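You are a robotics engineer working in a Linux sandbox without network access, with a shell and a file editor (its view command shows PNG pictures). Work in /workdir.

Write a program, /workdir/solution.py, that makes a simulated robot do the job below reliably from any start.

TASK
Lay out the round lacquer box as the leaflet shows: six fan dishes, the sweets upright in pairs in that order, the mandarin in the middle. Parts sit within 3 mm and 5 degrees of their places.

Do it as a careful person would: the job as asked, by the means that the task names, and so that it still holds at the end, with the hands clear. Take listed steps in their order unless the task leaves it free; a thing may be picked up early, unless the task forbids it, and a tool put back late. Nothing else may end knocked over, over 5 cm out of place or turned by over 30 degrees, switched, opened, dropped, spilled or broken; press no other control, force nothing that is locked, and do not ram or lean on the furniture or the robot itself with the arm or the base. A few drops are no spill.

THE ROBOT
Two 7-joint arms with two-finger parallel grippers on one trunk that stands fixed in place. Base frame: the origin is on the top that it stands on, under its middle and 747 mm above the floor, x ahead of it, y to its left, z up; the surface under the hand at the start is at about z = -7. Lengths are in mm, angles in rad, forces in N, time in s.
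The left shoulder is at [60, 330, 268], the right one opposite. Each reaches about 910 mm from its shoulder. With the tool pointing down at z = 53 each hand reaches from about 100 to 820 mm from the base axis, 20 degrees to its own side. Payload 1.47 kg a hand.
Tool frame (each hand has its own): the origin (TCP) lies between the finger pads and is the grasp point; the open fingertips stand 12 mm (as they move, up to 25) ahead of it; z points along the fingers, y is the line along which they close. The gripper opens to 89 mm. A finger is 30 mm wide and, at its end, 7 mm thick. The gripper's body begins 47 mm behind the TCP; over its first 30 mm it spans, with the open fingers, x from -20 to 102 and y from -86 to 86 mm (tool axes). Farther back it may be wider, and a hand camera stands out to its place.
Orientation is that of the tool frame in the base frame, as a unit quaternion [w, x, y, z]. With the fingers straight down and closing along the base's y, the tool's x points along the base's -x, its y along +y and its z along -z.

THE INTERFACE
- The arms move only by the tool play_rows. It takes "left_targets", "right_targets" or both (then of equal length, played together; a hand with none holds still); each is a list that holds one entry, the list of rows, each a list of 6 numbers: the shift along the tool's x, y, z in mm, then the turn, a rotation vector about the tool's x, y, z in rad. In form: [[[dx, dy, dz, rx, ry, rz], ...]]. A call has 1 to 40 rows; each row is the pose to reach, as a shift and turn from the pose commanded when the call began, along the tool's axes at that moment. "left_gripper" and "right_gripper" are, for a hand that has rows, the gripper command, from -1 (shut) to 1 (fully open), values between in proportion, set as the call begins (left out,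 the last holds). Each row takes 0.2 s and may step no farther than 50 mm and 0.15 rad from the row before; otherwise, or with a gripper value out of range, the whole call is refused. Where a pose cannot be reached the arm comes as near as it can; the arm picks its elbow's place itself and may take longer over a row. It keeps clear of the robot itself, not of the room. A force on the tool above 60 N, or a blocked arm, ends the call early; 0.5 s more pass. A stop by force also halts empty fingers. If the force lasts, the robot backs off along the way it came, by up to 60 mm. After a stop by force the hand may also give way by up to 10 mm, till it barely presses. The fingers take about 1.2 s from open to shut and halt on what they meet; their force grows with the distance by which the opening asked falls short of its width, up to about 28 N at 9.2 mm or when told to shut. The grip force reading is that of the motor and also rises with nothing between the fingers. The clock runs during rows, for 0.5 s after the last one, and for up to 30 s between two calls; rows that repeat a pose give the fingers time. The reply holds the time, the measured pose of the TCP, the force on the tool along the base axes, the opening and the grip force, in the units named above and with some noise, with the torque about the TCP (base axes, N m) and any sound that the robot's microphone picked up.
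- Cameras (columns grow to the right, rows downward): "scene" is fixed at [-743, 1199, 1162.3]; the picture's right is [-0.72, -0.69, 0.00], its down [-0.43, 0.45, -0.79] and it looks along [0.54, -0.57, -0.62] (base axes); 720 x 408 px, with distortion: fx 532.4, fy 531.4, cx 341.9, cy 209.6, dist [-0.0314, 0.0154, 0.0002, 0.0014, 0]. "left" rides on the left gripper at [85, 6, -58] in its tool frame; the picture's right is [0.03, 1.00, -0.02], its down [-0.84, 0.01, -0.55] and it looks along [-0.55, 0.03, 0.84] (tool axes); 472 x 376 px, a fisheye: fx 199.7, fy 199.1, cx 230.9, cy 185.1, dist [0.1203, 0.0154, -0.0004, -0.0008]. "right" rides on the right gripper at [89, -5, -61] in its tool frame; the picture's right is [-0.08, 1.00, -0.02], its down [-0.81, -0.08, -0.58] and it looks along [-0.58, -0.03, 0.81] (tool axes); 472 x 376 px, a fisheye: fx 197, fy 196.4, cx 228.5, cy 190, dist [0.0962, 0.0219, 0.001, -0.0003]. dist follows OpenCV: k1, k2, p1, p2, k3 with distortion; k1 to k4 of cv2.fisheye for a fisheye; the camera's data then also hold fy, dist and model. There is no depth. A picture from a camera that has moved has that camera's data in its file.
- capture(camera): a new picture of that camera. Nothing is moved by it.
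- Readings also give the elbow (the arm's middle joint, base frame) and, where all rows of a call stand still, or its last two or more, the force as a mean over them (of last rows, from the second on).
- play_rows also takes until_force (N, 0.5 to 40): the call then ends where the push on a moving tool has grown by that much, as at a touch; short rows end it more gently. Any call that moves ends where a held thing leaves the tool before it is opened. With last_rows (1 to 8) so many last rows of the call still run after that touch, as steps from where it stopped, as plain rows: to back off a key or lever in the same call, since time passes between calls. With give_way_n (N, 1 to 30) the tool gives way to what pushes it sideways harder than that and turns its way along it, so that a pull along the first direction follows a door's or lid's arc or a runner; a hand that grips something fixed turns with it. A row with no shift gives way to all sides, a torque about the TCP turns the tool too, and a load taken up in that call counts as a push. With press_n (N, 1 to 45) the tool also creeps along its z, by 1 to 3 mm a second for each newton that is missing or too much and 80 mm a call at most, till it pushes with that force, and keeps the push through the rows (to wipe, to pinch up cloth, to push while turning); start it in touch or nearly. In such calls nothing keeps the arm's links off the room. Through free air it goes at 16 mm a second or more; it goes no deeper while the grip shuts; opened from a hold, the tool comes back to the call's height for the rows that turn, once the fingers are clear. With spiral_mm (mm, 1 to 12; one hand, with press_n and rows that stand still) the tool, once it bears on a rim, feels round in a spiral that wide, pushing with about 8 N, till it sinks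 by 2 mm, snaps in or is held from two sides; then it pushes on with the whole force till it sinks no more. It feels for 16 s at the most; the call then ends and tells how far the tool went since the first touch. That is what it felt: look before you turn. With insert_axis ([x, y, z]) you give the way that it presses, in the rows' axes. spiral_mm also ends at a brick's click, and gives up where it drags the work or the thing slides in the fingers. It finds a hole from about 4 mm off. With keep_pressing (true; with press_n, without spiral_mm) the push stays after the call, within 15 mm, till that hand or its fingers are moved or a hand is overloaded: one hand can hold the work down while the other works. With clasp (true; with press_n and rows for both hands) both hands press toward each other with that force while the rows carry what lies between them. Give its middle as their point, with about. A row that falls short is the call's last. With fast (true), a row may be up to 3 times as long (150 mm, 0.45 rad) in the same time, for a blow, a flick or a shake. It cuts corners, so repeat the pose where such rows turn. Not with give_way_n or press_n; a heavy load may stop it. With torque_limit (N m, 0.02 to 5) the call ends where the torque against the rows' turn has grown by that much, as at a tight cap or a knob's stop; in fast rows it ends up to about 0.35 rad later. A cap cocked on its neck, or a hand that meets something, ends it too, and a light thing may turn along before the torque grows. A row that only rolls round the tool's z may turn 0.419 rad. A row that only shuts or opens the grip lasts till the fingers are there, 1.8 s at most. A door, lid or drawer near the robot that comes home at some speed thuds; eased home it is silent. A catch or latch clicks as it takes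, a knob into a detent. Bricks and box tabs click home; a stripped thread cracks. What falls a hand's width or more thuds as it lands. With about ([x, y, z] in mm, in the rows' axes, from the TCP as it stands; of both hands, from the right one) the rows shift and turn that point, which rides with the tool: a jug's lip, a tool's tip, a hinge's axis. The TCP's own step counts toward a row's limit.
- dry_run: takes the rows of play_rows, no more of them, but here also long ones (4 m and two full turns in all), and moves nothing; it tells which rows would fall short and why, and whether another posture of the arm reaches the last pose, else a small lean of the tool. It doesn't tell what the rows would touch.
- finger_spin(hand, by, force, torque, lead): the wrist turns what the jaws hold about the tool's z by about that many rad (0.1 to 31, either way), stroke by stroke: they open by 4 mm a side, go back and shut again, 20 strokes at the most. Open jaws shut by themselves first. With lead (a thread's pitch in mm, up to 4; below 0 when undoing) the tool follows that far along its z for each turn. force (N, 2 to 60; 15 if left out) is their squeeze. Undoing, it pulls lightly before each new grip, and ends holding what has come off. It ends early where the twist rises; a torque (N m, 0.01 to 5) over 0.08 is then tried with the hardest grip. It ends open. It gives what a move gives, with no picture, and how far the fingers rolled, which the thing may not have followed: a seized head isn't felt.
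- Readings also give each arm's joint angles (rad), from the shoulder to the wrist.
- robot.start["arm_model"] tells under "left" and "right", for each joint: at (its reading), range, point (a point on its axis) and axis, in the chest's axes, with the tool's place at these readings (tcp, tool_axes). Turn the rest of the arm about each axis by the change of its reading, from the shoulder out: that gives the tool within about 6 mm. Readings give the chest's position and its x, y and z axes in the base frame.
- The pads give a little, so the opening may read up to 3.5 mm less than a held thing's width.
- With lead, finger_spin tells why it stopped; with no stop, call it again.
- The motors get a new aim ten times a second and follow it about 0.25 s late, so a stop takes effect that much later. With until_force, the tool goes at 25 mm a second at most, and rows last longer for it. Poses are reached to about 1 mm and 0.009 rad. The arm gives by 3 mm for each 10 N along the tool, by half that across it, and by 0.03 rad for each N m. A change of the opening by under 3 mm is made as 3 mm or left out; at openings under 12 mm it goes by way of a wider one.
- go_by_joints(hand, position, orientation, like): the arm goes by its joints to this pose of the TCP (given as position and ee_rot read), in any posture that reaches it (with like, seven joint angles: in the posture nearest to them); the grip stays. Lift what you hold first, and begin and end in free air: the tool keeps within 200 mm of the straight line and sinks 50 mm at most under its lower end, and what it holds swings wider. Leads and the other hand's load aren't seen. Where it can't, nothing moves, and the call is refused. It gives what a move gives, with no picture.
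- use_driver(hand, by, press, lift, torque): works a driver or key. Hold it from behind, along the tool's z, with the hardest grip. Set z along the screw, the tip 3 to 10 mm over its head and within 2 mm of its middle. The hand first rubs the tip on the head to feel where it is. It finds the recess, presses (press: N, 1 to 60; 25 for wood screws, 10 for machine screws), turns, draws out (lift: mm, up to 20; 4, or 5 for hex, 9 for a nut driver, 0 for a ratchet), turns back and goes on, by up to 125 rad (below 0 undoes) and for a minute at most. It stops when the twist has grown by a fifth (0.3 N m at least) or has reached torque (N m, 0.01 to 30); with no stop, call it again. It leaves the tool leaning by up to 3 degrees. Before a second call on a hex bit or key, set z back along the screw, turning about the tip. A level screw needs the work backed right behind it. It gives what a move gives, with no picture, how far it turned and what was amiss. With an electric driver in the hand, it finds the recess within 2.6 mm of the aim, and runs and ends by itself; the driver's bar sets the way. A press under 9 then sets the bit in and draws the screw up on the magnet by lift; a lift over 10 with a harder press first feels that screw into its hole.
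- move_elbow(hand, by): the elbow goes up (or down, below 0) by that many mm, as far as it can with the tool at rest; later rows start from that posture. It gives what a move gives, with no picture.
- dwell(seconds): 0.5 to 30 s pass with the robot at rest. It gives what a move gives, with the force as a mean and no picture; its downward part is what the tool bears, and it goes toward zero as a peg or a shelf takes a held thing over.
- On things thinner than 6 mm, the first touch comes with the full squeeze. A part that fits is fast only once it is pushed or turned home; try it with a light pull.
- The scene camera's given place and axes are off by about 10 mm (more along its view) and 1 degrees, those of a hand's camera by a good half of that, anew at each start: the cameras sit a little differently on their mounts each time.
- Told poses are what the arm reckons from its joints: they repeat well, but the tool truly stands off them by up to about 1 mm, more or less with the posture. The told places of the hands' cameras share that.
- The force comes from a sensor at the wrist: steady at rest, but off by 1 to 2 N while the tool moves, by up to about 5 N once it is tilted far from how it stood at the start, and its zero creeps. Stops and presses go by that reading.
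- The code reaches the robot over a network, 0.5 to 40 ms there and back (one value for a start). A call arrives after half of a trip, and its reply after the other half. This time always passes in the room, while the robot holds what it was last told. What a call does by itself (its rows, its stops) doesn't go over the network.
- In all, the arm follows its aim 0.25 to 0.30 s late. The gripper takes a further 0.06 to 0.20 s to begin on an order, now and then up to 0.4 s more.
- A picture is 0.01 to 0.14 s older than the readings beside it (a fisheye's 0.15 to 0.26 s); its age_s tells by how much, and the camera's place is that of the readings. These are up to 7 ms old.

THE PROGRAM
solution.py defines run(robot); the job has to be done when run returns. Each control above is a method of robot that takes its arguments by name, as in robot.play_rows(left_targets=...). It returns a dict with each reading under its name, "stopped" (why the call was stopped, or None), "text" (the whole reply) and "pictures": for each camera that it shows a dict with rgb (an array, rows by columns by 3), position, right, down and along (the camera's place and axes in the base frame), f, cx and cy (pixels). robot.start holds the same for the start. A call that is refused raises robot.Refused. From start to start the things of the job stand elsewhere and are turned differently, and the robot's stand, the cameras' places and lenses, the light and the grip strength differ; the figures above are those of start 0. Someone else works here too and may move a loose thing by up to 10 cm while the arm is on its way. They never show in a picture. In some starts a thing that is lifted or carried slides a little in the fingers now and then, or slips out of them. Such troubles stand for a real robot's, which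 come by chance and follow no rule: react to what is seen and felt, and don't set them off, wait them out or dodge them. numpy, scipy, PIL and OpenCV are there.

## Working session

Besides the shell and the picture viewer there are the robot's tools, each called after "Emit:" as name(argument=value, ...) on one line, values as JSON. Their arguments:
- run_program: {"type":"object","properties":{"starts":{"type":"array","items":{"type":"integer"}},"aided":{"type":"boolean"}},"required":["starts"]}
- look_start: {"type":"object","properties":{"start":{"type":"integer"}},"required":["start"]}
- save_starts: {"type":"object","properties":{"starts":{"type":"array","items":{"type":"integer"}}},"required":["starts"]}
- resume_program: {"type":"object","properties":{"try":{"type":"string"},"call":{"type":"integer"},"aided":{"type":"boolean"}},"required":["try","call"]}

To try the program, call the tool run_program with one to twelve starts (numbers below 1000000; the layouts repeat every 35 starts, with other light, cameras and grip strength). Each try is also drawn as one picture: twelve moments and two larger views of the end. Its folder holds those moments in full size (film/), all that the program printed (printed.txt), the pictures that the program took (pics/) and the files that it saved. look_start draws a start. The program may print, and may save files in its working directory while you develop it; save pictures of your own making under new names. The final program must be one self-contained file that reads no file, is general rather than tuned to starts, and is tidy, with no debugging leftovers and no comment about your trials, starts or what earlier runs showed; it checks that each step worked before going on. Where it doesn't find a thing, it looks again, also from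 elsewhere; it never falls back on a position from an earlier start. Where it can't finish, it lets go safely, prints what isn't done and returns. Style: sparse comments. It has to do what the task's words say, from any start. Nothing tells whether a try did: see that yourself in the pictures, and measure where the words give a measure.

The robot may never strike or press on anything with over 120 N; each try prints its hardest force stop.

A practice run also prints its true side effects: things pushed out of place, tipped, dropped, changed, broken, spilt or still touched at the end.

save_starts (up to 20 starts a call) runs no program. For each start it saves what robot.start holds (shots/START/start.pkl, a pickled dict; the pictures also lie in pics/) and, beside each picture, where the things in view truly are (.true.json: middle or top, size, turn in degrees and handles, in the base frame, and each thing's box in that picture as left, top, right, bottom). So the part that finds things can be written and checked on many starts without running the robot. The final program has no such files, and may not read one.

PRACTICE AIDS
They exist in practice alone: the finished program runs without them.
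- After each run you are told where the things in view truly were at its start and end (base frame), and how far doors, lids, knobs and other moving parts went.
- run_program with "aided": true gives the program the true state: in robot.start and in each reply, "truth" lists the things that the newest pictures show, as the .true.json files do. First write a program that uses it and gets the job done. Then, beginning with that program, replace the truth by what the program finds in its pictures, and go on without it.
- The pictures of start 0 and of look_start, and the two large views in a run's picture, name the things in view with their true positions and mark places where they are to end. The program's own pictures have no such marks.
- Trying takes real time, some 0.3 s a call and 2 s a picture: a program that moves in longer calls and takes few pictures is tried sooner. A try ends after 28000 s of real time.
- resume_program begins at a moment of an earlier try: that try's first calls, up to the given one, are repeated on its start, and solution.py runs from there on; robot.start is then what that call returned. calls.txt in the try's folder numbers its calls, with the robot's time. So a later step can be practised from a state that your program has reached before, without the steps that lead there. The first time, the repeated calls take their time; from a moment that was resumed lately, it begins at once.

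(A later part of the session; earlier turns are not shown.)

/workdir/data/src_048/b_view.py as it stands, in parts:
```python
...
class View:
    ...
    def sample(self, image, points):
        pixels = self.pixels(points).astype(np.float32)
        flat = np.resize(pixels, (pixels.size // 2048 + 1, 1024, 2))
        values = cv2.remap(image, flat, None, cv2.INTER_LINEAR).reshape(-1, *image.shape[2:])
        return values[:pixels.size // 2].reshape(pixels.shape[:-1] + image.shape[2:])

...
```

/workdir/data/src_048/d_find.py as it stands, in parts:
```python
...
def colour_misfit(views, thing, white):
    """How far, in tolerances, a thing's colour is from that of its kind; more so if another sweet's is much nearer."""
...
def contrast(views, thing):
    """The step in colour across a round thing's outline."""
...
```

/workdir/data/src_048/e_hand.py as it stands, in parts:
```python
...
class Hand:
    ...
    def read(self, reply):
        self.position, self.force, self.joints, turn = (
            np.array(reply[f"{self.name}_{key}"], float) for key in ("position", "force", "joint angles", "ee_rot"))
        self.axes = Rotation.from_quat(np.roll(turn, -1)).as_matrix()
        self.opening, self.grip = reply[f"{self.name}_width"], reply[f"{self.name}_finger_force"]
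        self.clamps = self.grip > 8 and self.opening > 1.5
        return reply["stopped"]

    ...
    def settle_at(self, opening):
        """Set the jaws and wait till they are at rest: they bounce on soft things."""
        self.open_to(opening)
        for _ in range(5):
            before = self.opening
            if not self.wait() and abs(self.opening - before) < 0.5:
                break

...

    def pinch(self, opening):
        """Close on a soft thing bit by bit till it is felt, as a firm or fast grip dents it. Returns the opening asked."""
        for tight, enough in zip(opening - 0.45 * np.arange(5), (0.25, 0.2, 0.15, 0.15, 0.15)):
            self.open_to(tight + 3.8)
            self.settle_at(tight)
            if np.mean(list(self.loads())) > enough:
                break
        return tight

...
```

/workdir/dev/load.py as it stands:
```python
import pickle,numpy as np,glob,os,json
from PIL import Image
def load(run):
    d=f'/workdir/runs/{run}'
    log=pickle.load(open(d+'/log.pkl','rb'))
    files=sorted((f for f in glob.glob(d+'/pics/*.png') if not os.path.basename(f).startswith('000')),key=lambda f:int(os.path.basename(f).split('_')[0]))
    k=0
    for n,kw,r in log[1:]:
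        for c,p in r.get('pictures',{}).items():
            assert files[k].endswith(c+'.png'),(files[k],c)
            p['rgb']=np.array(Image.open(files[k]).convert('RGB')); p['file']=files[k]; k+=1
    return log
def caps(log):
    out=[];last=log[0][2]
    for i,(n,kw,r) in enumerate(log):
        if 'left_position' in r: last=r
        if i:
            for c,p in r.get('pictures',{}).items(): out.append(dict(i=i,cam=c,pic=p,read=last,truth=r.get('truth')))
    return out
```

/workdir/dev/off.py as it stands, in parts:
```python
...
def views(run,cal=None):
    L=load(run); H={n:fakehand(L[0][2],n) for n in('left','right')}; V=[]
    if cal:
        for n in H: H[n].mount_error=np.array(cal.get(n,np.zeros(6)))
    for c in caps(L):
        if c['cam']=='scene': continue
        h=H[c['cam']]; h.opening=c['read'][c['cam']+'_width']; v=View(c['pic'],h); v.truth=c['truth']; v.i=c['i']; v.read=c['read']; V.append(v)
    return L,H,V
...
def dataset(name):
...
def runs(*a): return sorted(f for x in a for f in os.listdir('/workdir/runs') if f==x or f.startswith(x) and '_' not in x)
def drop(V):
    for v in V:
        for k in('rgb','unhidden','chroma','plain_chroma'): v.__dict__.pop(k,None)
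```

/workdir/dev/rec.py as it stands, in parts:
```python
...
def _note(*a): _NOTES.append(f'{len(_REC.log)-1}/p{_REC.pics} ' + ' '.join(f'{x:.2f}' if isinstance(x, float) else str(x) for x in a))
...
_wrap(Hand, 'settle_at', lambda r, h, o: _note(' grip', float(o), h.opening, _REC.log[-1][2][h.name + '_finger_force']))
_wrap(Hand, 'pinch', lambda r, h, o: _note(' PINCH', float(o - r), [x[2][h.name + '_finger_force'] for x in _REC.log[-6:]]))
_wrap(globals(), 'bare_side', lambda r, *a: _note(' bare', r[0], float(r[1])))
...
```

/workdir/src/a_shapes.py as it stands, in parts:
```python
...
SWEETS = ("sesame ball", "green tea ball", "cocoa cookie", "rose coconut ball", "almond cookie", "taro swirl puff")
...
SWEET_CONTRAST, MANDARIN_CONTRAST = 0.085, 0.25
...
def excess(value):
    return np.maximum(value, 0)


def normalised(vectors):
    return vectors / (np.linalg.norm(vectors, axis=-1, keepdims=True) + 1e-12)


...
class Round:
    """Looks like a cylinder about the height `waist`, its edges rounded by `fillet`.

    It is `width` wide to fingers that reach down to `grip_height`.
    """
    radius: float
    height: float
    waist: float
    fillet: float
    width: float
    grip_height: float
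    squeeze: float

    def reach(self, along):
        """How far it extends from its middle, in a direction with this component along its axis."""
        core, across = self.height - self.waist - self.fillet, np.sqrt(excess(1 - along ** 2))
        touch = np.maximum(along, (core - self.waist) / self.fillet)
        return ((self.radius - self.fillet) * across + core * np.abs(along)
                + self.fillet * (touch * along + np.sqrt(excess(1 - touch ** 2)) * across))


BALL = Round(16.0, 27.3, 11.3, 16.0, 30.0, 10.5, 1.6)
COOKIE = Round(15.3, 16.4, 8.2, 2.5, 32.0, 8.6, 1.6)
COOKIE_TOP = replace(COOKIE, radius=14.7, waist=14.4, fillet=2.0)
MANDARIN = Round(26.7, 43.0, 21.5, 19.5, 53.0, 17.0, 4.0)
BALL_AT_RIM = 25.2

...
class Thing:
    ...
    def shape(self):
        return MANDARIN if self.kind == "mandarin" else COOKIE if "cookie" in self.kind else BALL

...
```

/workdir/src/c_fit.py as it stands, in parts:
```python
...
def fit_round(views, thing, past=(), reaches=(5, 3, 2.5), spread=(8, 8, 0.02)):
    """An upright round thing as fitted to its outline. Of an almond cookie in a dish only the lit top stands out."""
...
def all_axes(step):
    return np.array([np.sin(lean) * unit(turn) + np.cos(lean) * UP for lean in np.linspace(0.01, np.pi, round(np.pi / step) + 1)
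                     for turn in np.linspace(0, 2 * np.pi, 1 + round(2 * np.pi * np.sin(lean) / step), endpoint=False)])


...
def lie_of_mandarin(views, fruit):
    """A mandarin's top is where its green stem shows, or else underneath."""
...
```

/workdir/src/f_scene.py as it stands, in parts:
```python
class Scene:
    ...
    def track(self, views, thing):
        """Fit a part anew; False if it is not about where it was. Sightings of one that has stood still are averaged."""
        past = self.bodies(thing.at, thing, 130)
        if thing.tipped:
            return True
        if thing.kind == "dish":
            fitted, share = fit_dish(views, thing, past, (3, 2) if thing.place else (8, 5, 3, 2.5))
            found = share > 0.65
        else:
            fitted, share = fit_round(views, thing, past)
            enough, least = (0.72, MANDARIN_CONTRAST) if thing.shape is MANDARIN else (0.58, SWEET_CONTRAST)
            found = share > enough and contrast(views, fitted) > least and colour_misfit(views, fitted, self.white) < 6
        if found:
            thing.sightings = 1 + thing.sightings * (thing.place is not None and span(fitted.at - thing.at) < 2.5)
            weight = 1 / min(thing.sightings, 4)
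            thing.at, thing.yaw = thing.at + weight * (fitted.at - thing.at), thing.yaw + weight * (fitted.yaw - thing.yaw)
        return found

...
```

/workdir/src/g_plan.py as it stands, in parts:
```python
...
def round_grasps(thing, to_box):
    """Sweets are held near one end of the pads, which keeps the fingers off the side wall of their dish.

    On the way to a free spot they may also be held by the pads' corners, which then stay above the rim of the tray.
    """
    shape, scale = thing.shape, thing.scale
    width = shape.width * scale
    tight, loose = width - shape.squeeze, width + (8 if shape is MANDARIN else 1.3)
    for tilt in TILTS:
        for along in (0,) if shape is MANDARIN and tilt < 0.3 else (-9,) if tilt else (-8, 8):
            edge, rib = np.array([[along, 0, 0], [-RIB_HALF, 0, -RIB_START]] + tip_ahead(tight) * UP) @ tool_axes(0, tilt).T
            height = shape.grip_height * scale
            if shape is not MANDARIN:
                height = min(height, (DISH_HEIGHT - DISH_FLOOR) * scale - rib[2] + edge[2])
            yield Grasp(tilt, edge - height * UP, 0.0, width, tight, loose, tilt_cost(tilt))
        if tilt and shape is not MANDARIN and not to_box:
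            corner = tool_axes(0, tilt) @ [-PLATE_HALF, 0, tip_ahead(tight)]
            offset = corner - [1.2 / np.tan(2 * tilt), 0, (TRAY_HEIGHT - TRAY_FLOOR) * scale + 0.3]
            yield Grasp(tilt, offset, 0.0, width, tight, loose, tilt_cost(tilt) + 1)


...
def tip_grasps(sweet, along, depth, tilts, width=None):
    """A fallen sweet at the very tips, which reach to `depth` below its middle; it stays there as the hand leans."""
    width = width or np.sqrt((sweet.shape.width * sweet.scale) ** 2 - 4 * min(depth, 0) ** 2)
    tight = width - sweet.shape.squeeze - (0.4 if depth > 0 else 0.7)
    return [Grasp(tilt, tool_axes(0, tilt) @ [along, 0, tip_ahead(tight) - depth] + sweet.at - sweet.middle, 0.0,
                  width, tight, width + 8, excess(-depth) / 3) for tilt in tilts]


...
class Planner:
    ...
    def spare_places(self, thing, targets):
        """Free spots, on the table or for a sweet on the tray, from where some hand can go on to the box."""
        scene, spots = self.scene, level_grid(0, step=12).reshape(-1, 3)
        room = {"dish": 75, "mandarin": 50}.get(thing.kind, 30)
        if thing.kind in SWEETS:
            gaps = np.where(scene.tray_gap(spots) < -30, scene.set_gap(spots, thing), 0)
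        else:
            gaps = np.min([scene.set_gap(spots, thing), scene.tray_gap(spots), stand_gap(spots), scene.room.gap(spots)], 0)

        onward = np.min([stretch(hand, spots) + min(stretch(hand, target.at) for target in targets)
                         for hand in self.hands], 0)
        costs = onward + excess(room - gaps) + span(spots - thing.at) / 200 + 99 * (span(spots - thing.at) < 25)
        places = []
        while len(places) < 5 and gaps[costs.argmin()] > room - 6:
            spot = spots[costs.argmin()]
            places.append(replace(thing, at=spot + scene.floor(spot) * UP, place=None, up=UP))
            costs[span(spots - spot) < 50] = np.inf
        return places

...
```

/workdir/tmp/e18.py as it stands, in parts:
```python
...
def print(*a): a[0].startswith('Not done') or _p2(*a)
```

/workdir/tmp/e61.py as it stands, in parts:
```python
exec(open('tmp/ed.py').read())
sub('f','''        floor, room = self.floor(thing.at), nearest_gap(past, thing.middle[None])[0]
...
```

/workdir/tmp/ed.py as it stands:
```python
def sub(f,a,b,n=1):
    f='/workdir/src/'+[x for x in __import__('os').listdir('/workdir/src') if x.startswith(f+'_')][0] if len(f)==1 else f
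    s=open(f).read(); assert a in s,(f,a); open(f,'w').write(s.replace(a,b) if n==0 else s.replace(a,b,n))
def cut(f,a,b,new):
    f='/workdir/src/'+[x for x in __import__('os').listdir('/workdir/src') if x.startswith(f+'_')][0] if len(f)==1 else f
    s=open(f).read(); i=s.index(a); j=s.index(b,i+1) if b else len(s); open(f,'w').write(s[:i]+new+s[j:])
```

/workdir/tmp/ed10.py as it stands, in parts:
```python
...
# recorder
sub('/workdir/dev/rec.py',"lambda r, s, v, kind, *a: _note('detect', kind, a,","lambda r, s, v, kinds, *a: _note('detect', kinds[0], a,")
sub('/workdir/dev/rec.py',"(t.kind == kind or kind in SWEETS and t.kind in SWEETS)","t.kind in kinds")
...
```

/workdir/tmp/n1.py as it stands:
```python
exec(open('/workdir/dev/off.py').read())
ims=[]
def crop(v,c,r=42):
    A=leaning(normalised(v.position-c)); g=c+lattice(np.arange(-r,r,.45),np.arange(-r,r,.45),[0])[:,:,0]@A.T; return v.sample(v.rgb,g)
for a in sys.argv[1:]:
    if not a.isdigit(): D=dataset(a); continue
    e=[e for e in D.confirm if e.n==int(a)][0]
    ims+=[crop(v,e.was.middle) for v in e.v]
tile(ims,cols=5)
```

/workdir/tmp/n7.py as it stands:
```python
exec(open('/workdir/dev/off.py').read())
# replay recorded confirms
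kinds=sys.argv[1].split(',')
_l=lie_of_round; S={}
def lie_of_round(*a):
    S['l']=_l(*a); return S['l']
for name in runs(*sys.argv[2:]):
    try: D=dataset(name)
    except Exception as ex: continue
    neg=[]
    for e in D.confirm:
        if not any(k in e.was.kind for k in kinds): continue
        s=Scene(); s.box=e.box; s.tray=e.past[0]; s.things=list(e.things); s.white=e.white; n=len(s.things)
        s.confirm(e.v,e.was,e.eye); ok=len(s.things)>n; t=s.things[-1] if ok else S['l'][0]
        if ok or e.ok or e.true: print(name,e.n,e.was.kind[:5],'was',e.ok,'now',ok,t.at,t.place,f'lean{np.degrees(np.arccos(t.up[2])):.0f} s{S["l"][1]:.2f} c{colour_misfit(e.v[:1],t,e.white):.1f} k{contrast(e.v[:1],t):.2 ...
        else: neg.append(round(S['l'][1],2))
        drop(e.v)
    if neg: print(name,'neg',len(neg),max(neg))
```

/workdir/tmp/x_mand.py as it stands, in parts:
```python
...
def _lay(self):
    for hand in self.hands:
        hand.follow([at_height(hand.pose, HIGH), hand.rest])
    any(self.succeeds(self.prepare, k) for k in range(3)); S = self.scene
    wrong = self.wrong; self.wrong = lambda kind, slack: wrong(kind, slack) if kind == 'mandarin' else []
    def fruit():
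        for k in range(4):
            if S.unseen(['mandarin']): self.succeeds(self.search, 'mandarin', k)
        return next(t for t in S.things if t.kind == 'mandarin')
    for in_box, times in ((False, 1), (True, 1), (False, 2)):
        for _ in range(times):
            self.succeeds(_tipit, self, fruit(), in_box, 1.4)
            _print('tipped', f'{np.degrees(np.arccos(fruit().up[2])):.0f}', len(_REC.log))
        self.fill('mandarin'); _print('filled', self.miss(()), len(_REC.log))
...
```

```bash
cd /workdir && W=150 ./nt 049_start216 90 340 | grep -E "ROLL|PLAN|grip|lower|PRINT|STOP|CONF" | head -50; grep -h mount runs/049_start216/notes.txt | tail -1 | cut -c1-150; for r in 244 212; do W=150 ./nt 049_start$r 90 600 | grep -A3 -E "ROLL|PLAN" | grep -E "grip" | tr '\n' ';'; done
```

```text
127/p40 ROLL manda right 0.00 [329.9 -473.2 35.7 3.6 -0.5] None [357. -488. 36.6 0.5 0.8] [7.5 0. -35.7] 63.79
133/p41 lower -0.12 [0.4 0.4 0.4] None
135/p41 grip 45.39 45.50 0.10
140/p41 PRINT Trying again: the mandarin is not squarely in the fingers
146/p41 lower -0.22 [0.1 0.5 0.5] None
148/p41 grip 57.79 57.50 0.10
173/p48 CONFIRM manda True [407.2 -524.2 0.] None lean0 s0.86 0.42 true None
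174/p48 PLAN manda right 0.43 [407.2 -524.2 39.2 5.6 0.] () [307.5 -42.1 46.4 5.4 0.] [0. 0. -39.2] 63.79
180/p49 lower 0.54 [-0.8 0.1 0.2] None
182/p49 grip 45.79 47.20 3.60
187/p50 lower 0.32 [-0.4 0. -0.1] None
189/p50 lower 2.02 [-0.3 0.2 0.3] stop3
191/p50 grip 58.79 58.80 0.10
199/p51 ROLL manda left 0.00 [312.9 -42.9 44.5 4.1 -0.2] None [302.4 -45.2 41.4 4.7 1.1] [4.3 0. -36.9] 63.79
205/p52 lower 0.44 [-0.3 -0.6 0.3] None
208/p52 grip 45.39 45.50 0.90
212/p52 lower 0.33 [2.2 1.8 -0.3] None
213/p52 lower 0.33 [2.2 1.8 0.3] None
215/p52 grip 58.79 59.20 0.20
239/p59 CONFIRM manda True [307.3 -42.6 7.5] () lean0 s0.64 1.74 true None
240/p59 ROLL manda left 0.00 [311.5 -42.6 44.4 4.1 -0.2] None [167. -92. 33.8 1.3 1.1] [4.3 0. -36.9] 63.79
246/p60 lower 0.19 [0.1 -0.7 0.2] None
248/p60 grip 45.39 46.00 0.10
253/p60 PRINT Trying again: the mandarin is not squarely in the fingers
259/p60 lower 0.19 [0.1 -0.7 0.3] None
261/p60 grip 57.79 58.00 0.00
284/p67 CONFIRM manda True [306.8 -42.8 7.5] () lean0 s0.66 1.54 true None
286/p67 ROLL manda right 0.00 [311.1 -42.8 44.4 2.3 -0.2] None [155. -32. 33.8 5. 1.1] [4.3 0. -36.9] 63.79
292/p68 lower -0.49 [-0.5 0.7 0.5] None
294/p68 grip 45.39 46.00 0.10
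299/p68 PRINT Trying again: the mandarin is not squarely in the fingers
305/p68 lower -0.49 [-0.5 0.6 0.3] None
307/p68 grip 57.79 58.00 0.00
333/p75 CONFIRM manda True [307.4 -43.2 7.5] () lean0 s0.67 2.62 true None
335/p75 PRINT Not done: dish, 6 of 6 not in place
335/p75 PRINT Not done: sesame ball, 2 of 2 not in place
335/p75 PRINT Not done: green tea ball, 2 of 2 not in place
335/p75 PRINT Not done: cocoa cookie, 2 of 2 not in place
335/p75 PRINT Not done: rose coconut ball, 2 of 2 not in place
335/p75 PRINT Not done: almond cookie, 2 of 2 not in place
335/p75 PRINT Not done: taro swirl puff, 2 of 2 not in place
86/p25 mount left [ 1.3 -3.7  2.2] [0.  0.1 1.2] E[-0.3 -0.1 -0.5] -0.2deg s0.9394 0.86 table -3.52
108/p29 grip 51.44 54.50 8.40;152/p37 grip 51.44 53.60 4.20;194/p45 grip 51.84 54.50 6.50;311/p64 grip 51.84 53.60 3.60;377/p75 grip 51.44 53.60 4.00;416/p83 grip 51.44 54.80 7.30;459/p91 grip 51.44 53.10 3.60;500/p99 grip 51.84 53.60 3.90;104/p29 grip 44.96 48.80 8.30;152/p37 grip 44.96 48.10 6.30;258/p66 grip 45.36 48.10 5.10;407/p88 grip 44.96 48.10 5.40;451/p96 grip 44.96 49.20 8.40;509/p104 grip 44.96 48.10 6.30;
```

```bash
cd /workdir && python - <<'E'
import pickle
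L=pickle.load(open('/workdir/runs/049_start216/log.pkl','rb'))
for i in list(range(132,141))+list(range(180,186))+list(range(205,210)):
    n,k,r=L[i]; h='right' if i<195 else 'left'
    print(i,n,{a:round(b,3) for a,b in k.items() if 'gripper' in a},r.get(h+'_width'),r.get(h+'_finger_force'),r.get(h+'_force'),r.get('stopped'),[l for l in r['text'].split('\n') if 'sound' in l or 'heard' in l])
E
python - <<'E'
import glob,re
for f in sorted(glob.glob('/workdir/runs/04[2-8]*/notes.txt')):
    T=open(f).read().split('\n'); out=[]
    for i,l in enumerate(T):
        if 'PLAN manda' in l:
            g=[x for x in T[i:i+25] if ' grip ' in x]
            if g: a,b,c=map(float,g[0].split()[-3:]); out.append(f'{b-a:.1f}/{c:.1f}')
    print(' '.join(out[:1]),end='  ')
E
```

```text
132 play_rows {} 63.5 0.1 [0.2, 0.9, 0.5] None []
133 play_rows {} 63.5 0.0 [0.4, 0.4, 0.4] None []
134 play_rows {'right_gripper': 0.023} 45.5 0.0 [0.2, 0.5, 0.5] None []
135 play_rows {} 45.5 0.1 [0.1, 0.5, 0.4] None []
136 play_rows {} 45.5 0.1 [0.2, 0.6, 0.3] None []
137 play_rows {} 45.5 0.2 [0.1, 0.5, 0.3] None []
138 play_rows {} 45.5 0.0 [0.2, 0.5, 0.4] None []
139 play_rows {} 45.5 0.1 [0.3, 0.7, 0.3] None []
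140 play_rows {} 45.5 0.1 [0.3, 0.5, 0.5] None []
180 play_rows {} 63.5 0.0 [-0.8, 0.1, 0.2] None []
181 play_rows {'right_gripper': 0.032} 47.2 3.3 [-0.8, 0.1, 0.8] None []
182 play_rows {} 47.2 3.6 [-0.6, 0.0, 0.7] None []
183 play_rows {} 47.2 3.4 [-0.5, -0.1, 0.1] None []
184 play_rows {} 47.2 3.6 [-0.3, 0.4, -0.1] None []
185 capture {} None None None None []
205 play_rows {} 64.0 0.1 [-0.3, -0.6, 0.3] None []
206 play_rows {'left_gripper': 0.023} 50.8 1.1 [-0.2, -0.7, 0.1] stopped in row 2 (left hand): the held thing left the tool; the commanded pose is now the measured one []
207 play_rows {} 45.2 0.7 [-0.2, -0.6, 0.1] None []
208 play_rows {} 45.5 0.9 [-0.3, -0.7, 0.2] None []
209 play_rows {} 45.2 0.0 [-0.2, -0.7, -0.1] None []
1.7/3.3  3.5/7.4  3.0/4.5  3.0/6.5    2.0/5.9  3.5/12.7  2.4/5.8  2.0/6.0  2.1/6.3  1.8/4.5  2.4/5.9  2.3/5.4  3.6/10.0  3.4/9.9  2.5/4.8  2.1/4.2  2.5/7.2  3.2/10.6  2.0/6.1  2.5/6.0  2.3/4.2  0.0/0.0  1.8/4.4  2.3/4.0  1.6/2.8  2.9/8.6  1.6/3.8  3.2/5.9  2.8/5.6  2.7/7.9  2.9/8.0  3.1/7.6  0.1/0.1  2.7/6.7  2.9/7.0  1.7/3.6  2.7/9.2  1.6/3.4  2.3/5.6  2.2/6.0  3.6/8.2  2.8/6.9  2.2/6.7  0.2/0.5  3.3/9.7    3.2/11.4    2.2/5.3  3.7/7.6  2.5/7.2  1.5/3.4  1.8/5.1  1.8/4.1  2.2/4.6  2.7/6.2  2.0/5.2  2.5/5.5  2.3/7.9  2.6/6.8  
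```

```bash
cd /workdir && python - <<'E'
import glob,re,pickle
for f in sorted(glob.glob('/workdir/runs/0[34]*/notes.txt')):
    T=open(f).read().split('\n')
    for i,l in enumerate(T):
        if 'PLAN manda' in l and '049' not in f and '048_start244' not in f:
            g=[x for x in T[i:i+25] if ' grip ' in x]
            if g:
                a,b,c=map(float,g[0].split()[-3:])
                if c<2.5:
                    print(f[14:27],l[:90]); n=int(g[0].split('/')[0]); h=l.split()[3]
                    L=pickle.load(open(f.replace('notes.txt','log.pkl'),'rb'))
                    print('   ',a,[(r.get(h+'_width'),r.get(h+'_finger_force'),(r.get('stopped') or '')[30:45]) for _,k,r in L[n-3:n+9] if h+'_width' in r]); print('   ',[x[:60] for x in T[i:i+45] if 'MISS' in x or 'PRINT' in x][:2])
E
ls runs/049_start216; grep -n -i -E "broke|dent" runs/*/*.txt | head; sed -n '134,136p' runs/049_start216/calls.txt | cut -c1-300
```

```text
043_start137/ 862/p118 PLAN manda right 0.47 [ 356.6 -561.5   39.     5.8    0. ] () [335.6 -72.1  47.4 
    67.97 [(62.0, 0.0, ''), (68.0, 0.1, ''), (68.0, 0.0, ''), (62.7, 0.2, ''), (62.7, 0.1, ''), (48.4, 8.6, ''), (48.4, 9.0, ''), (48.4, 8.7, ''), (48.4, 8.4, ''), (48.4, 8.5, '')]
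    ['886/p121  MISS manda () True [-0.1  0.4] ', '896/p124  MISS taro  (5, 1) True [-0.1 -0.7] ']
044_start158/ 884/p121 PLAN manda right 0.39 [ 290.  -436.7   39.1    1.4    0. ] () [229.6  -6.7  46.4 
    68.66 [(62.8, 0.0, ''), (68.8, 0.0, ''), (68.8, 0.1, ''), (63.5, 0.1, ''), (63.5, 0.0, ''), (48.5, 6.7, ''), (48.5, 6.3, ''), (48.5, 6.8, ''), (48.5, 6.1, ''), (48.5, 7.1, '')]
    ['909/p124  MISS manda () True [0.8 1.3] ', '922/p127  MISS almon (4, 1) True [-0.3 -0.1] E[-0.4 -1.7 -0.']
046_start200/ 952/p130 PLAN manda right 0.38 [ 228.3 -500.7   39.5    2.4    0. ] () [339.1 -68.2  46.8 
    47.83 [(66.3, 0.0, ''), (51.1, 1.3, ' the held thing'), (48.0, 1.3, ''), (48.0, 0.5, ''), (48.0, 1.0, ''), (48.0, 1.1, ''), (48.0, 0.4, ''), (48.0, 0.8, ''), (48.0, 1.0, ''), (60.8, 0.1, ''), (60.8, 0.0, '')]
    ['974/p133  MISS manda () True [2.4 0.9] ', '979/p134  MISS manda () True [2.5 0.9] ']
046_start200/ 975/p133 PLAN manda right 0.27 [341.2 -67.2  46.9   0.8   0. ] () [338.7 -68.1  46.9   0.8
    47.83 [(65.9, 0.0, ''), (65.9, 0.1, ''), (48.4, 0.6, ''), (48.4, 0.9, ''), (48.4, 1.4, ''), (48.4, 1.0, ''), (48.4, 0.2, ''), (48.4, 0.8, ''), (48.4, 0.6, ': the force on '), (48.4, 1.1, ''), (61.2, 0.2, '')]
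    ['979/p134  MISS manda () True [2.5 0.9] ', '997/p136  MISS manda () True [1.4 0.7] ']
calls.txt
data.pkl
film
film.png
log.pkl
notes.txt
pics
printed.txt
solution.py
134 244.4 s play_rows
135 245.4 s play_rows
136 246.3 s play_rows
```

```bash
cd /workdir && python tmp/n1.py 049_start216 44 55 63 71
```

```text
(no output)
```

View /workdir/tmp/b.png

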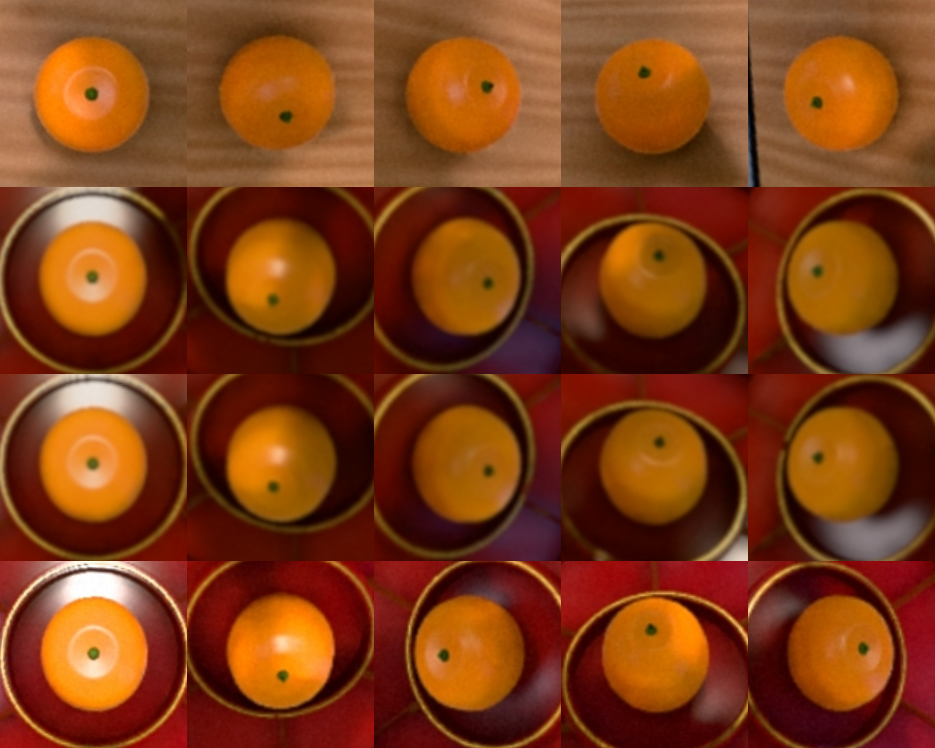

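```bash
cd /workdir && cat > tmp/e62.py <<'E'
exec(open('tmp/ed.py').read())
sub('a','It is `width` wide to fingers that reach down to `grip_height`.','It is `width` wide to fingers that reach down to `grip_height`, and a grip force of `hold` carries it.')
sub('a','    squeeze: float\n','    hold: float\n')
sub('a','30.0, 10.5, 1.6)','30.0, 10.5, 0.25)')
sub('a','32.0, 8.6, 1.6)','32.0, 8.6, 0.25)')
sub('a','53.0, 17.0, 4.0)','53.0, 17.0, 2.0)')
sub('a','BALL_AT_RIM = 25.2','BALL_AT_RIM, SQUEEZE = 25.2, 1.6')
sub('g','width - shape.squeeze','width - SQUEEZE')
sub('g','width - sweet.shape.squeeze','width - SQUEEZE')
sub('e','def pinch(self, opening):','def pinch(self, opening, hold):')
sub('e','(0.25, 0.2, 0.15, 0.15, 0.15)):','hold * np.array([1, 0.8, 0.6, 0.6, 0.6])):')
sub('h','''        if thing.kind in SWEETS:
            tight = hand.pinch(grasp.tight)
            grasp = replace(grasp, tight=tight, loose=max(grasp.loose, tight + 3.1))
        else:
            hand.settle_at(grasp.tight)
''','''        if thing.kind == "dish":
            hand.settle_at(grasp.tight)
        else:
            tight = hand.pinch(grasp.tight, thing.shape.hold)
            grasp = replace(grasp, tight=tight, loose=max(grasp.loose, tight + 3.1))
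''')
sub('/workdir/dev/rec.py',"lambda r, h, o: _note(' PINCH'","lambda r, h, o, hold: _note(' PINCH'")
E
python tmp/e62.py; grep -n "squeeze" src/*.py; ./mk tmp/x_mand.py
```

```text
2457 solution.py
```

Emit:
run_program(starts=[216,200], aided=true)

```text
start 216: the program ran to its end; ended at 3783 s after 3039 calls; force stops 0; side effects: sweet mandarin broken; picture: runs/050_start216/film.png
truly, at the start (base frame, mm): round lacquer box middle [308.0, -42.0, 6.0], turned -87.0 degrees; fan dish middle [136.0, 105.0, 7.0], turned 104.0 degrees; fan dish middle [232.0, 269.0, 7.0], turned 46.0 degrees; fan dish middle [286.0, 162.0, 7.0], turned -22.0 degrees; fan dish middle [370.0, 315.0, 7.0], turned -84.0 degrees; fan dish middle [424.0, 170.0, 7.0], turned 172.0 degrees; fan dish middle [593.0, 309.0, 7.0], turned 134.0 degrees; sesame ball middle [293.0, -355.0, 13.0], turned -130.0 degrees; sesame ball middle [254.0, -367.0, 13.0], turned -161.0 degrees; green tea ball middle [221.0, -240.0, 13.0], turned -95.0 degrees; green tea ball middle [352.0, -278.0, 13.0], turned -148.0 degrees; cocoa cookie middle [354.0, -339.0, 8.0], turned -25.0 degrees; cocoa cookie middle [417.0, -333.0, 8.0], turned 20.0 degrees; rose coconut ball middle [416.0, -253.0, 13.0], turned -81.0 degrees; rose coconut ball middle [297.0, -231.0, 13.0], turned -154.0 degrees; almond cookie middle [245.0, -327.0, 8.0], turned -118.0 degrees
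truly, at the end (base frame, mm): round lacquer box middle [308.0, -42.0, 6.0], turned -87.0 degrees; fan dish middle [136.0, 105.0, 7.0], turned 104.0 degrees; fan dish middle [232.0, 269.0, 7.0], turned 46.0 degrees; fan dish middle [286.0, 162.0, 7.0], turned -22.0 degrees; fan dish middle [370.0, 315.0, 7.0], turned -84.0 degrees; fan dish middle [424.0, 170.0, 7.0], turned 172.0 degrees; fan dish middle [593.0, 309.0, 7.0], turned 134.0 degrees; sesame ball middle [293.0, -355.0, 13.0], turned -130.0 degrees; sesame ball middle [254.0, -367.0, 13.0], turned -161.0 degrees; green tea ball middle [221.0, -240.0, 13.0], turned -95.0 degrees; green tea ball middle [352.0, -278.0, 13.0], turned -148.0 degrees; cocoa cookie middle [354.0, -339.0, 8.0], turned -25.0 degrees; cocoa cookie middle [417.0, -333.0, 8.0], turned 20.0 degrees; rose coconut ball middle [416.0, -253.0, 13.0], turned -81.0 degrees; rose coconut ball middle [297.0, -231.0, 13.0], turned -154.0 degrees; almond cookie middle [245.0, -327.0, 8.0], turned -118.0 degrees
tipped 64 196
filled 1.081787150390859 320
tipped 142 394
the mandarin does not go into its place
the mandarin has not arrived
the mandarin has not arrived
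the mandarin has not arrived
the mandarin has not arrived
filled 0.2353802233212604 1430
tipped 64 1518
the mandarin is not squarely in the fingers
tipped 70 1607
Giving up: a mandarin could not be placed
Not done: dish, 6 of 6 not in place
Not done: sesame ball, 2 of 2 not in place
Not done: green tea ball, 2 of 2 not in place
Not done: cocoa cookie, 2 of 2 not in place
Not done: rose coconut ball, 2 of 2 not in place
Not done: almond cookie, 2 of 2 not in place
Not done: taro swirl puff, 2 of 2 not in place
Not done: mandarin, 1 of 1 not in place
d - - - - - - s - - g - - c - - r - - a - - t - - m -
calls 3040 pics 333 real 2749 s, robot 2687 s

start 200: the program ran to its end; ended at 2359 s after 1860 calls; force stops 0; side effects: none; picture: runs/050_start200/film.png
truly, at the start (base frame, mm): round lacquer box middle [338.0, -68.0, 6.0], turned -88.0 degrees; fan dish middle [169.0, 154.0, 7.0], turned -17.0 degrees; fan dish middle [192.0, 318.0, 7.0], turned -86.0 degrees; fan dish middle [363.0, 200.0, 7.0], turned -100.0 degrees; fan dish middle [351.0, 313.0, 7.0], turned 87.0 degrees; fan dish middle [483.0, 200.0, 7.0], turned -78.0 degrees; fan dish middle [523.0, 359.0, 7.0], turned 16.0 degrees; sesame ball middle [174.0, -305.0, 14.0], turned 113.0 degrees; sesame ball middle [376.0, -388.0, 14.0], turned -11.0 degrees; green tea ball middle [246.0, -351.0, 14.0], turned -92.0 degrees; green tea ball middle [285.0, -248.0, 14.0], turned 48.0 degrees; cocoa cookie middle [300.0, -379.0, 9.0], turned 14.0 degrees; cocoa cookie middle [358.0, -439.0, 9.0], turned 137.0 degrees; rose coconut ball middle [396.0, -338.0, 14.0], turned 121.0 degrees; rose coconut ball middle [348.0, -277.0, 14.0], turned -177.0 degrees; almond cookie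 middle [196.0, -269.0, 9.0], turned -36.0 degrees
truly, at the end (base frame, mm): round lacquer box middle [338.0, -68.0, 6.0], turned -88.0 degrees; fan dish middle [169.0, 154.0, 7.0], turned -17.0 degrees; fan dish middle [192.0, 318.0, 7.0], turned -86.0 degrees; fan dish middle [363.0, 200.0, 7.0], turned -100.0 degrees; fan dish middle [351.0, 313.0, 7.0], turned 87.0 degrees; fan dish middle [483.0, 200.0, 7.0], turned -78.0 degrees; fan dish middle [523.0, 359.0, 7.0], turned 16.0 degrees; sesame ball middle [174.0, -305.0, 14.0], turned 113.0 degrees; sesame ball middle [376.0, -388.0, 14.0], turned -11.0 degrees; green tea ball middle [246.0, -351.0, 14.0], turned -92.0 degrees; green tea ball middle [285.0, -248.0, 14.0], turned 48.0 degrees; cocoa cookie middle [300.0, -379.0, 9.0], turned 14.0 degrees; cocoa cookie middle [358.0, -439.0, 9.0], turned 137.0 degrees; rose coconut ball middle [396.0, -338.0, 14.0], turned 121.0 degrees; rose coconut ball middle [348.0, -277.0, 14.0], turned -177.0 degrees; almond cookie middle [196.0, -269.0, 9.0], turned -36.0 degrees
tipped 64 206
filled 0.5363118504681018 325
tipped 64 412
the mandarin is not squarely in the fingers
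the mandarin is not squarely in the fingers
the mandarin is not squarely in the fingers
the mandarin is not squarely in the fingers
the mandarin is not squarely in the fingers
the mandarin is not squarely in the fingers
Giving up: a mandarin could not be placed
Not done: dish, 6 of 6 not in place
Not done: sesame ball, 2 of 2 not in place
Not done: green tea ball, 2 of 2 not in place
Not done: cocoa cookie, 2 of 2 not in place
Not done: rose coconut ball, 2 of 2 not in place
Not done: almond cookie, 2 of 2 not in place
Not done: taro swirl puff, 2 of 2 not in place
Not done: mandarin, 1 of 1 not in place
d - - - - - - s - - g - - c - - r - - a - - t - - m -
calls 1861 pics 191 real 1709 s, robot 1653 s
```

```bash
cd /workdir && cat > tmp/gp.py <<'E'
import sys
T=open(f'/workdir/runs/{sys.argv[1]}/notes.txt').read().split('\n'); n=0; cur=None
for l in T:
    w=l.split()
    if len(w)<2: continue
    if w[1] in('ROLL','PLAN') and w[2]=='manda':
        n+=1
        if n>int(sys.argv[2]): break
        print('\n'+w[0],w[1],w[3][0],end=' ')
    elif n and w[1]=='grip': print(f'{float(w[2]):.1f}>{float(w[3]):.1f}/{float(w[4]):.1f}',end=' ')
    elif n and w[1]=='PINCH': print('P',''.join(w[3:]),end=' ')
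    elif n and w[1]=='PRINT': print('!',' '.join(w[4:9]),end=' ')
    elif n and w[1]=='CONFIRM': print('C',[x for x in w if x.startswith('lean')],end=' ')
print()
E
python tmp/gp.py 050_start216 9; python tmp/gp.py 050_start200 8; grep -h mount runs/050_start200/notes.txt | tail -1 | cut -c1-150
```

```text
127/p40 ROLL r 48.0>48.5/1.7 47.5>48.0/1.4 47.1>47.5/2.5 P [2.5,2.1,2.3,1.6,1.6,1.7] 59.0>59.5/0.0 C ['lean64'] 
196/p48 ROLL r 48.0>48.0/0.1 47.5>48.0/0.7 47.1>47.5/0.8 46.6>46.8/0.3 46.2>46.5/1.1 P [1.1,1.6,1.6,1.5,1.6,1.2] 59.0>59.2/0.0 C ['lean0'] 
274/p56 PLAN r 48.4>48.8/0.1 47.9>48.0/1.0 47.5>46.8/2.2 P [2.2,2.0,2.4,2.5,2.5,2.7] 59.0>58.8/0.1 
322/p59 ROLL l 48.0>48.0/0.1 47.5>48.5/0.1 47.1>47.5/0.7 46.6>47.2/1.1 P [1.1,1.3,1.3,1.6,0.9,1.3] 59.0>59.5/0.0 C ['lean142'] 
394/p67 ROLL l 48.0>48.5/0.1 47.5>47.5/0.0 47.1>47.5/0.1 46.6>46.8/0.5 46.2>46.8/0.3 P [0.3,0.8,0.0,0.7,0.3,0.0] 59.0>58.8/0.1 C ['lean141'] 
481/p75 ROLL r 48.0>47.5/0.1 47.5>47.5/0.0 47.1>47.5/0.0 46.6>46.8/0.5 46.2>46.5/1.5 P [1.5,1.2,0.6,0.9,1.1,0.9] 59.0>58.8/0.2 C ['lean167'] 
571/p83 ROLL l 48.0>48.0/0.5 47.5>48.0/1.0 47.1>47.5/0.5 46.6>47.2/1.0 46.2>46.8/1.6 P [1.6,1.6,1.2,1.3,1.7,1.2] 59.0>59.2/0.1 C ['lean103'] 
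652/p91 ROLL l 48.0>48.0/0.0 47.5>48.0/0.2 47.1>46.8/0.0 46.6>46.8/0.1 46.2>46.5/0.0 P [0.0,0.3,0.8,0.5,0.4,0.2] ! the mandarin does not go 58.0>58.0/0.1 C ['lean103'] 
738/p99 ROLL l 48.0>48.0/0.0 47.5>48.0/0.0 47.1>46.8/0.3 46.6>46.8/0.1 46.2>46.5/0.8 P [0.8,0.7,0.5,0.8,0.6,0.5] 59.0>59.2/0.1 C ['lean64'] 

99/p28 ROLL r 49.8>49.9/1.1 49.3>49.5/0.7 48.9>48.8/0.1 48.4>48.8/0.0 48.0>48.4/1.0 P [1.0,1.3,0.7,1.3,0.4,0.6] 60.8>61.2/0.0 C ['lean64'] C ['lean0'] 
206/p43 ROLL r 49.8>49.9/0.0 49.3>49.9/0.0 48.9>48.8/0.1 48.4>48.8/0.0 48.0>48.0/0.1 P [0.1,1.5,0.5,0.5,0.8,1.1] 60.8>61.2/0.0 C ['lean0'] 
286/p51 PLAN r 50.1>50.7/1.5 49.7>50.3/1.7 P [1.7,2.4,1.9,2.1,1.7,2.4] 60.8>61.2/0.1 
327/p54 ROLL l 49.8>49.9/0.1 49.3>49.5/1.3 48.9>48.0/0.6 48.4>48.8/0.0 48.0>48.4/0.3 P [0.3,0.8,0.3,0.5,1.3,0.8] 60.8>61.2/0.1 C ['lean64'] 
414/p62 ROLL r 49.8>50.3/0.0 49.3>49.1/0.1 48.9>49.1/0.0 48.4>48.4/0.0 48.0>48.4/0.1 P [0.1,0.0,0.0,0.0,0.1,0.0] ! the mandarin is not squarely 59.8>60.5/0.1 C ['lean70'] 
498/p70 ROLL l 49.8>49.9/0.1 49.3>49.9/0.0 48.9>48.8/0.0 48.4>48.8/0.0 48.0>48.0/0.1 P [0.1,0.1,0.0,0.1,0.0,0.0] ! the mandarin is not squarely 59.8>60.1/0.0 C ['lean64'] 
586/p78 ROLL l 49.8>49.9/0.1 49.3>49.9/0.0 48.9>48.8/0.1 48.4>48.8/0.0 48.0>48.0/0.0 P [0.0,0.1,0.1,0.1,0.0,0.0] ! the mandarin is not squarely 59.8>60.1/0.0 C ['lean70'] 
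671/p86 ROLL r 49.8>49.9/0.1 49.3>48.8/0.0 48.9>48.8/0.1 48.4>48.8/0.1 48.0>48.0/0.1 P [0.1,0.0,0.0,0.1,0.0,0.1] 60.8>60.8/0.0 C ['lean70'] 
87/p25 mount left [  7.7  -2.6 -10.2] [-0.2  0.  -0.2] E[ 0.2 -0.7  0.1] 0.1deg s0.9764 0.91 table -2.91
```

```bash
cd /workdir && grep "track manda" runs/050_start216/notes.txt | awk '{printf "%s:%s ",$1,$5}' | sed 's/\/p[0-9]*//g' | cut -c1-900; echo; cat > tmp/n3.py <<'E'
exec(open('/workdir/dev/off.py').read())
def stem(views,fruit):
    axes, total, weight = all_axes(0.1), 0, 0.3
    for view in views:
        redness = view.sample(view.chroma, fruit.middle + fruit.scale * MANDARIN.waist * axes)[:, 0]
        facing = excess(axes @ normalised(view.position - fruit.middle) - 0.3)
        total, weight = total + facing * excess(np.median(redness[facing > 0]) - redness), weight + facing
    return axes[np.argmax(total / weight)][2], np.max(total / weight)
R=[]
for name in runs('044','045','046','048','049_start212'):
    try: D=dataset(name)
    except Exception as ex: continue
    for e in [e for e in D.track if e.was.kind=='mandarin' and not e.was.tipped]:
        f,s=fit_round(e.v,e.was,e.past)
        if s>0.45: R.append((min(np.linalg.norm(v.position-f.middle) for v in e.v),s,*stem(e.v,f),name,e.n))
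        drop(e.v)
A=np.array([r[:4] for r in R])
for lo,hi in((0,240),(240,330),(330,900)):
    x=A[(A[:,0]>lo)&(A[:,0]<hi)&(A[:,1]>.75)]; print(lo,len(x),'z',np.percentile(x[:,2],[0,2,10]),'score',np.percentile(x[:,3],[0,2,10,50]))
for r in R:
    if r[1]<.75 or r[0]<330 and(r[2]<.93 or r[3]<.14): print(np.array(r[:4]),*r[4:])
E
python tmp/n3.py | head -40
```

```text
115:1.00 131:0.54 200:0.41 278:0.94 319:1.00 326:0.57 399:0.88 486:0.99 575:0.95 657:0.44 743:0.44 824:0.41 909:0.89 970:0.71 973:0.59 1005:0.81 1066:0.65 1069:0.60 1103:0.94 1163:0.64 1166:0.53 1202:1.00 1265:0.62 1268:0.51 1366:1.00 1373:1.00 1429:0.99 1437:0.89 1525:0.33 1614:0.56 1700:0.39 1787:0.74 1871:0.37 1954:0.31 2040:0.31 2124:0.57 2207:0.67 2290:0.46 2378:0.61 2462:0.30 2545:0.65 2629:0.56 2719:0.31 2808:0.62 2894:0.40 2980:0.51 

0 183 z [0.61 0.99 0.99] score [0.22 0.28 0.32 0.41]
240 1 z [0.87 0.87 0.87] score [0.18 0.18 0.18 0.18]
330 54 z [0.68 0.68 0.7 ] score [0.04 0.04 0.05 0.08]
[163.69   0.58   0.43   0.12] 046_start1003 144
[142.72   0.67   1.     0.45] 046_start200 133
[142.62   0.68   1.     0.45] 046_start200 134
[142.5    0.67   1.     0.46] 046_start200 136
[241.09   0.94   0.87   0.18] 048_start229 147
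[199.2    0.47   0.61   0.07] 048_start244 407
[198.68   0.53   0.92   0.1 ] 048_start244 448
[154.37   0.62   0.95   0.12] 048_start244 493
[162.67   0.56   0.43   0.1 ] 048_start244 501
[162.56   0.58   0.98   0.1 ] 048_start244 510
[154.38   0.75   0.61   0.27] 048_start244 512
[153.96   0.68   0.52   0.42] 048_start244 512
[162.76   0.56   0.99   0.1 ] 048_start244 521
[162.76   0.56   0.43   0.13] 048_start244 521
[162.03   0.57   0.99   0.1 ] 048_start244 530
[162.03   0.53   0.43   0.12] 048_start244 530
[162.56   0.6    0.98   0.1 ] 048_start244 539
[153.78   0.72   0.61   0.37] 048_start244 541
[153.94   0.65   0.61   0.51] 048_start244 541
[162.63   0.5    0.99   0.11] 048_start244 550
[162.43   0.57   0.43   0.14] 048_start244 550
[162.96   0.57   0.98   0.1 ] 048_start244 559
[162.68   0.58   0.43   0.15] 048_start244 559
[163.07   0.51   0.99   0.11] 048_start244 568
[162.53   0.56   0.43   0.13] 048_start244 568
[162.66   0.58   0.98   0.1 ] 048_start244 577
[154.62   0.49   0.75   0.46] 048_start244 579
[154.56   0.55   0.68   0.6 ] 048_start244 579
[162.75   0.58   0.98   0.1 ] 048_start244 588
[154.3    0.49   0.75   0.47] 048_start244 590
[154.26   0.45   0.61   0.59] 048_start244 590
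[162.57   0.58   0.43   0.11] 048_start244 599
[154.23   0.74   0.61   0.38] 048_start244 601
[154.25   0.72   0.52   0.45] 048_start244 601
[162.14   0.57   0.99   0.11] 048_start244 610
[162.13   0.53   0.43   0.13] 048_start244 610
[162.24   0.58   0.98   0.1 ] 048_start244 619
```

```bash
cd /workdir && cat > tmp/e63.py <<'E'
exec(open('tmp/ed.py').read())
sub('a','53.0, 17.0, 2.0)','53.0, 17.0, 0.8)')
sub('c','''        redness = view.sample(view.chroma, fruit.middle + fruit.scale * MANDARIN.waist * axes)[:, 0]
        facing = excess(axes @ normalised(view.position - fruit.middle) - 0.3)
        total, weight = total + facing * excess(np.median(redness[facing > 0]) - redness), weight + facing
''','''        reds = view.sample(view.chroma, fruit.middle + fruit.scale * MANDARIN.waist * axes) @ [[1, 1], [0, 0], [0, 1]]
        facing = excess(axes @ normalised(view.position - fruit.middle) - 0.3)
        total, weight = total + facing * excess(np.median(reds[facing > 0], 0) - reds).min(1), weight + facing
''')
sub('f','''            enough, least = (0.72, MANDARIN_CONTRAST) if thing.shape is MANDARIN else (0.58, SWEET_CONTRAST)
            found = share > enough and contrast(views, fitted) > least and colour_misfit(views, fitted, self.white) < 6
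''','''            enough, least = (0.48, MANDARIN_CONTRAST) if thing.shape is MANDARIN else (0.58, SWEET_CONTRAST)
            found = share > enough and contrast(views, fitted) > least and colour_misfit(views, fitted, self.white) < 6
            if found and thing.shape is MANDARIN and np.linalg.norm(views[0].position - fitted.middle) < 210:
                found = not lie_of_mandarin(views, fitted).tipped
''')
E
python tmp/e63.py; python - <<'E'
s=open('/workdir/tmp/n3.py').read()
s=s.replace("redness = view.sample(view.chroma, fruit.middle + fruit.scale * MANDARIN.waist * axes)[:, 0]","reds = view.sample(view.chroma, fruit.middle + fruit.scale * MANDARIN.waist * axes) @ [[1, 1], [0, 0], [0, 1]]").replace("excess(np.median(redness[facing > 0]) - redness)","excess(np.median(reds[facing > 0], 0) - reds).min(1)")
s=s.replace("r[0]<330 and(r[2]<.93 or r[3]<.14)","r[0]<210 and(r[2]<.93 or r[3]<.2)").replace("print(np.array(r[:4]),*r[4:])","print('%.0f %.2f %.2f %.2f'%r[:4],r[4][9:],r[5],end='; ')")
open('/workdir/tmp/n3.py','w').write(s)
E
python tmp/n3.py; python tmp/n7.py mandarin 049 046_start1003 037_start8 | awk '{for(i=1;i<=NF;i++) if($i~/^lean/) printf "%s:%s ",$2,$i}'; echo; python tmp/gp.py 050_start216 40 | tail -14 | sed -E 's/ [0-9.]+>[0-9.]+\/[0-9.]+//g'
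```

```text
0 183 z [0.61 0.99 0.99] score [0.01 0.25 0.32 0.41]
240 1 z [1. 1. 1.] score [0.11 0.11 0.11 0.11]
330 54 z [-0.16  0.15  0.57] score [0.01 0.01 0.01 0.04]
164 0.58 0.43 0.12 1003 144; 143 0.67 1.00 0.45 200 133; 143 0.68 1.00 0.45 200 134; 143 0.67 1.00 0.46 200 136; 199 0.47 0.82 0.05 244 407; 199 0.53 0.52 0.02 244 448; 154 0.62 0.43 0.01 244 493; 163 0.56 0.43 0.10 244 501; 163 0.58 0.43 0.09 244 510; 154 0.75 0.68 0.01 244 512; 154 0.68 0.61 0.01 244 512; 163 0.56 0.52 0.08 244 521; 163 0.56 0.43 0.13 244 521; 162 0.57 0.52 0.09 244 530; 162 0.53 0.43 0.12 244 530; 163 0.60 0.43 0.10 244 539; 154 0.72 0.61 0.04 244 541; 154 0.65 0.43 0.02 244 541; 163 0.50 0.52 0.09 244 550; 162 0.57 0.43 0.14 244 550; 163 0.57 0.43 0.09 244 559; 163 0.58 0.43 0.15 244 559; 163 0.51 0.52 0.08 244 568; 163 0.56 0.43 0.13 244 568; 163 0.58 0.43 0.10 244 577; 155 0.49 0.43 0.03 244 579; 155 0.55 0.52 0.07 244 579; 163 0.58 0.43 0.10 244 588; 154 0.49 0.61 0.02 244 590; 154 0.45 0.61 0.03 244 590; 163 0.58 0.43 0.11 244 599; 154 0.74 0.68 0.03 244 601; 154 0.72 0.68 0.02 244 601; 162 0.57 0.52 0.11 244 610; 162 0.53 0.43 0.13 244 610; 162 0.58 0.43 0.09 244 619; 154 0.61 0.52 0.02 244 621; 154 0.47 0.52 0.02 244 621; 162 0.58 0.43 0.12 244 630; 153 0.82 0.61 0.01 244 632; 153 0.66 0.68 0.01 244 632; 573:lean129 139:lean64 149:lean0 32:lean64 72:lean0 83:lean64 91:lean167 99:lean103 107:lean0 44:lean0 55:lean0 63:lean0 71:lean0 32:lean64 40:lean0 51:lean70 59:lean0 70:lean64 78:lean167 86:lean103 94:lean0 
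1866/p228 ROLL r P [0.0,0.0,0.1,0.0,0.0,0.1] ! the mandarin is not squarely C ['lean70'] 
1950/p236 ROLL r P [0.0,0.0,0.1,0.1,0.0,0.1] ! the mandarin is not squarely C ['lean64'] 
2036/p244 ROLL l P [0.2,0.1,0.1,0.1,0.1,0.1] ! the mandarin is not squarely C ['lean64'] 
2119/p252 ROLL l P [0.1,0.1,0.1,0.1,0.1,0.1] ! the mandarin is not squarely C ['lean64'] 
2203/p260 ROLL l P [0.1,0.1,0.0,0.0,0.1,0.1] ! the mandarin is not squarely C ['lean64'] 
2286/p268 ROLL l P [0.0,0.0,0.1,0.1,0.1,0.1] ! the mandarin is not squarely C ['lean64'] 
2374/p276 ROLL r P [0.1,0.1,0.1,0.1,0.1,0.0] ! the mandarin is not squarely C ['lean64'] 
2457/p284 ROLL r P [0.1,0.1,0.0,0.0,0.2,0.0] ! the mandarin is not squarely C ['lean64'] 
2541/p292 ROLL r P [0.1,0.0,0.1,0.0,0.1,0.0] ! the mandarin is not squarely C ['lean64'] 
2624/p300 ROLL r P [0.1,0.0,0.0,0.1,0.0,0.0] ! the mandarin is not squarely C ['lean64'] 
2715/p308 ROLL l P [0.0,0.0,0.2,0.1,0.1,0.1] ! the mandarin is not squarely C ['lean64'] 
2804/p316 ROLL r P [0.1,0.0,0.0,0.0,0.1,0.0] ! the mandarin is not squarely C ['lean64'] 
2890/p324 ROLL l P [0.1,0.0,0.0,0.1,0.0,0.1] ! the mandarin is not squarely C ['lean64'] 
2976/p332 ROLL l P [0.0,0.1,0.1,0.1,0.0,0.0] ! the mandarin is not squarely ! a mandarin could not be ! dish, 6 of 6 not ! sesame ball, 2 of 2 ! green tea ball, 2 of ! cocoa cookie, 2 of 2 ! rose coconut ball, 2 of ! almond cookie, 2 of 2 ! taro swirl puff, 2 of ! mandarin, 1 of 1 not 
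```

```bash
cd /workdir && sed -i 's/((False, 1), (True, 1), (False, 2))/((True, 1),)/' tmp/x_mand.py && ./mk tmp/x_mand.py
```

```text
2459 solution.py
```

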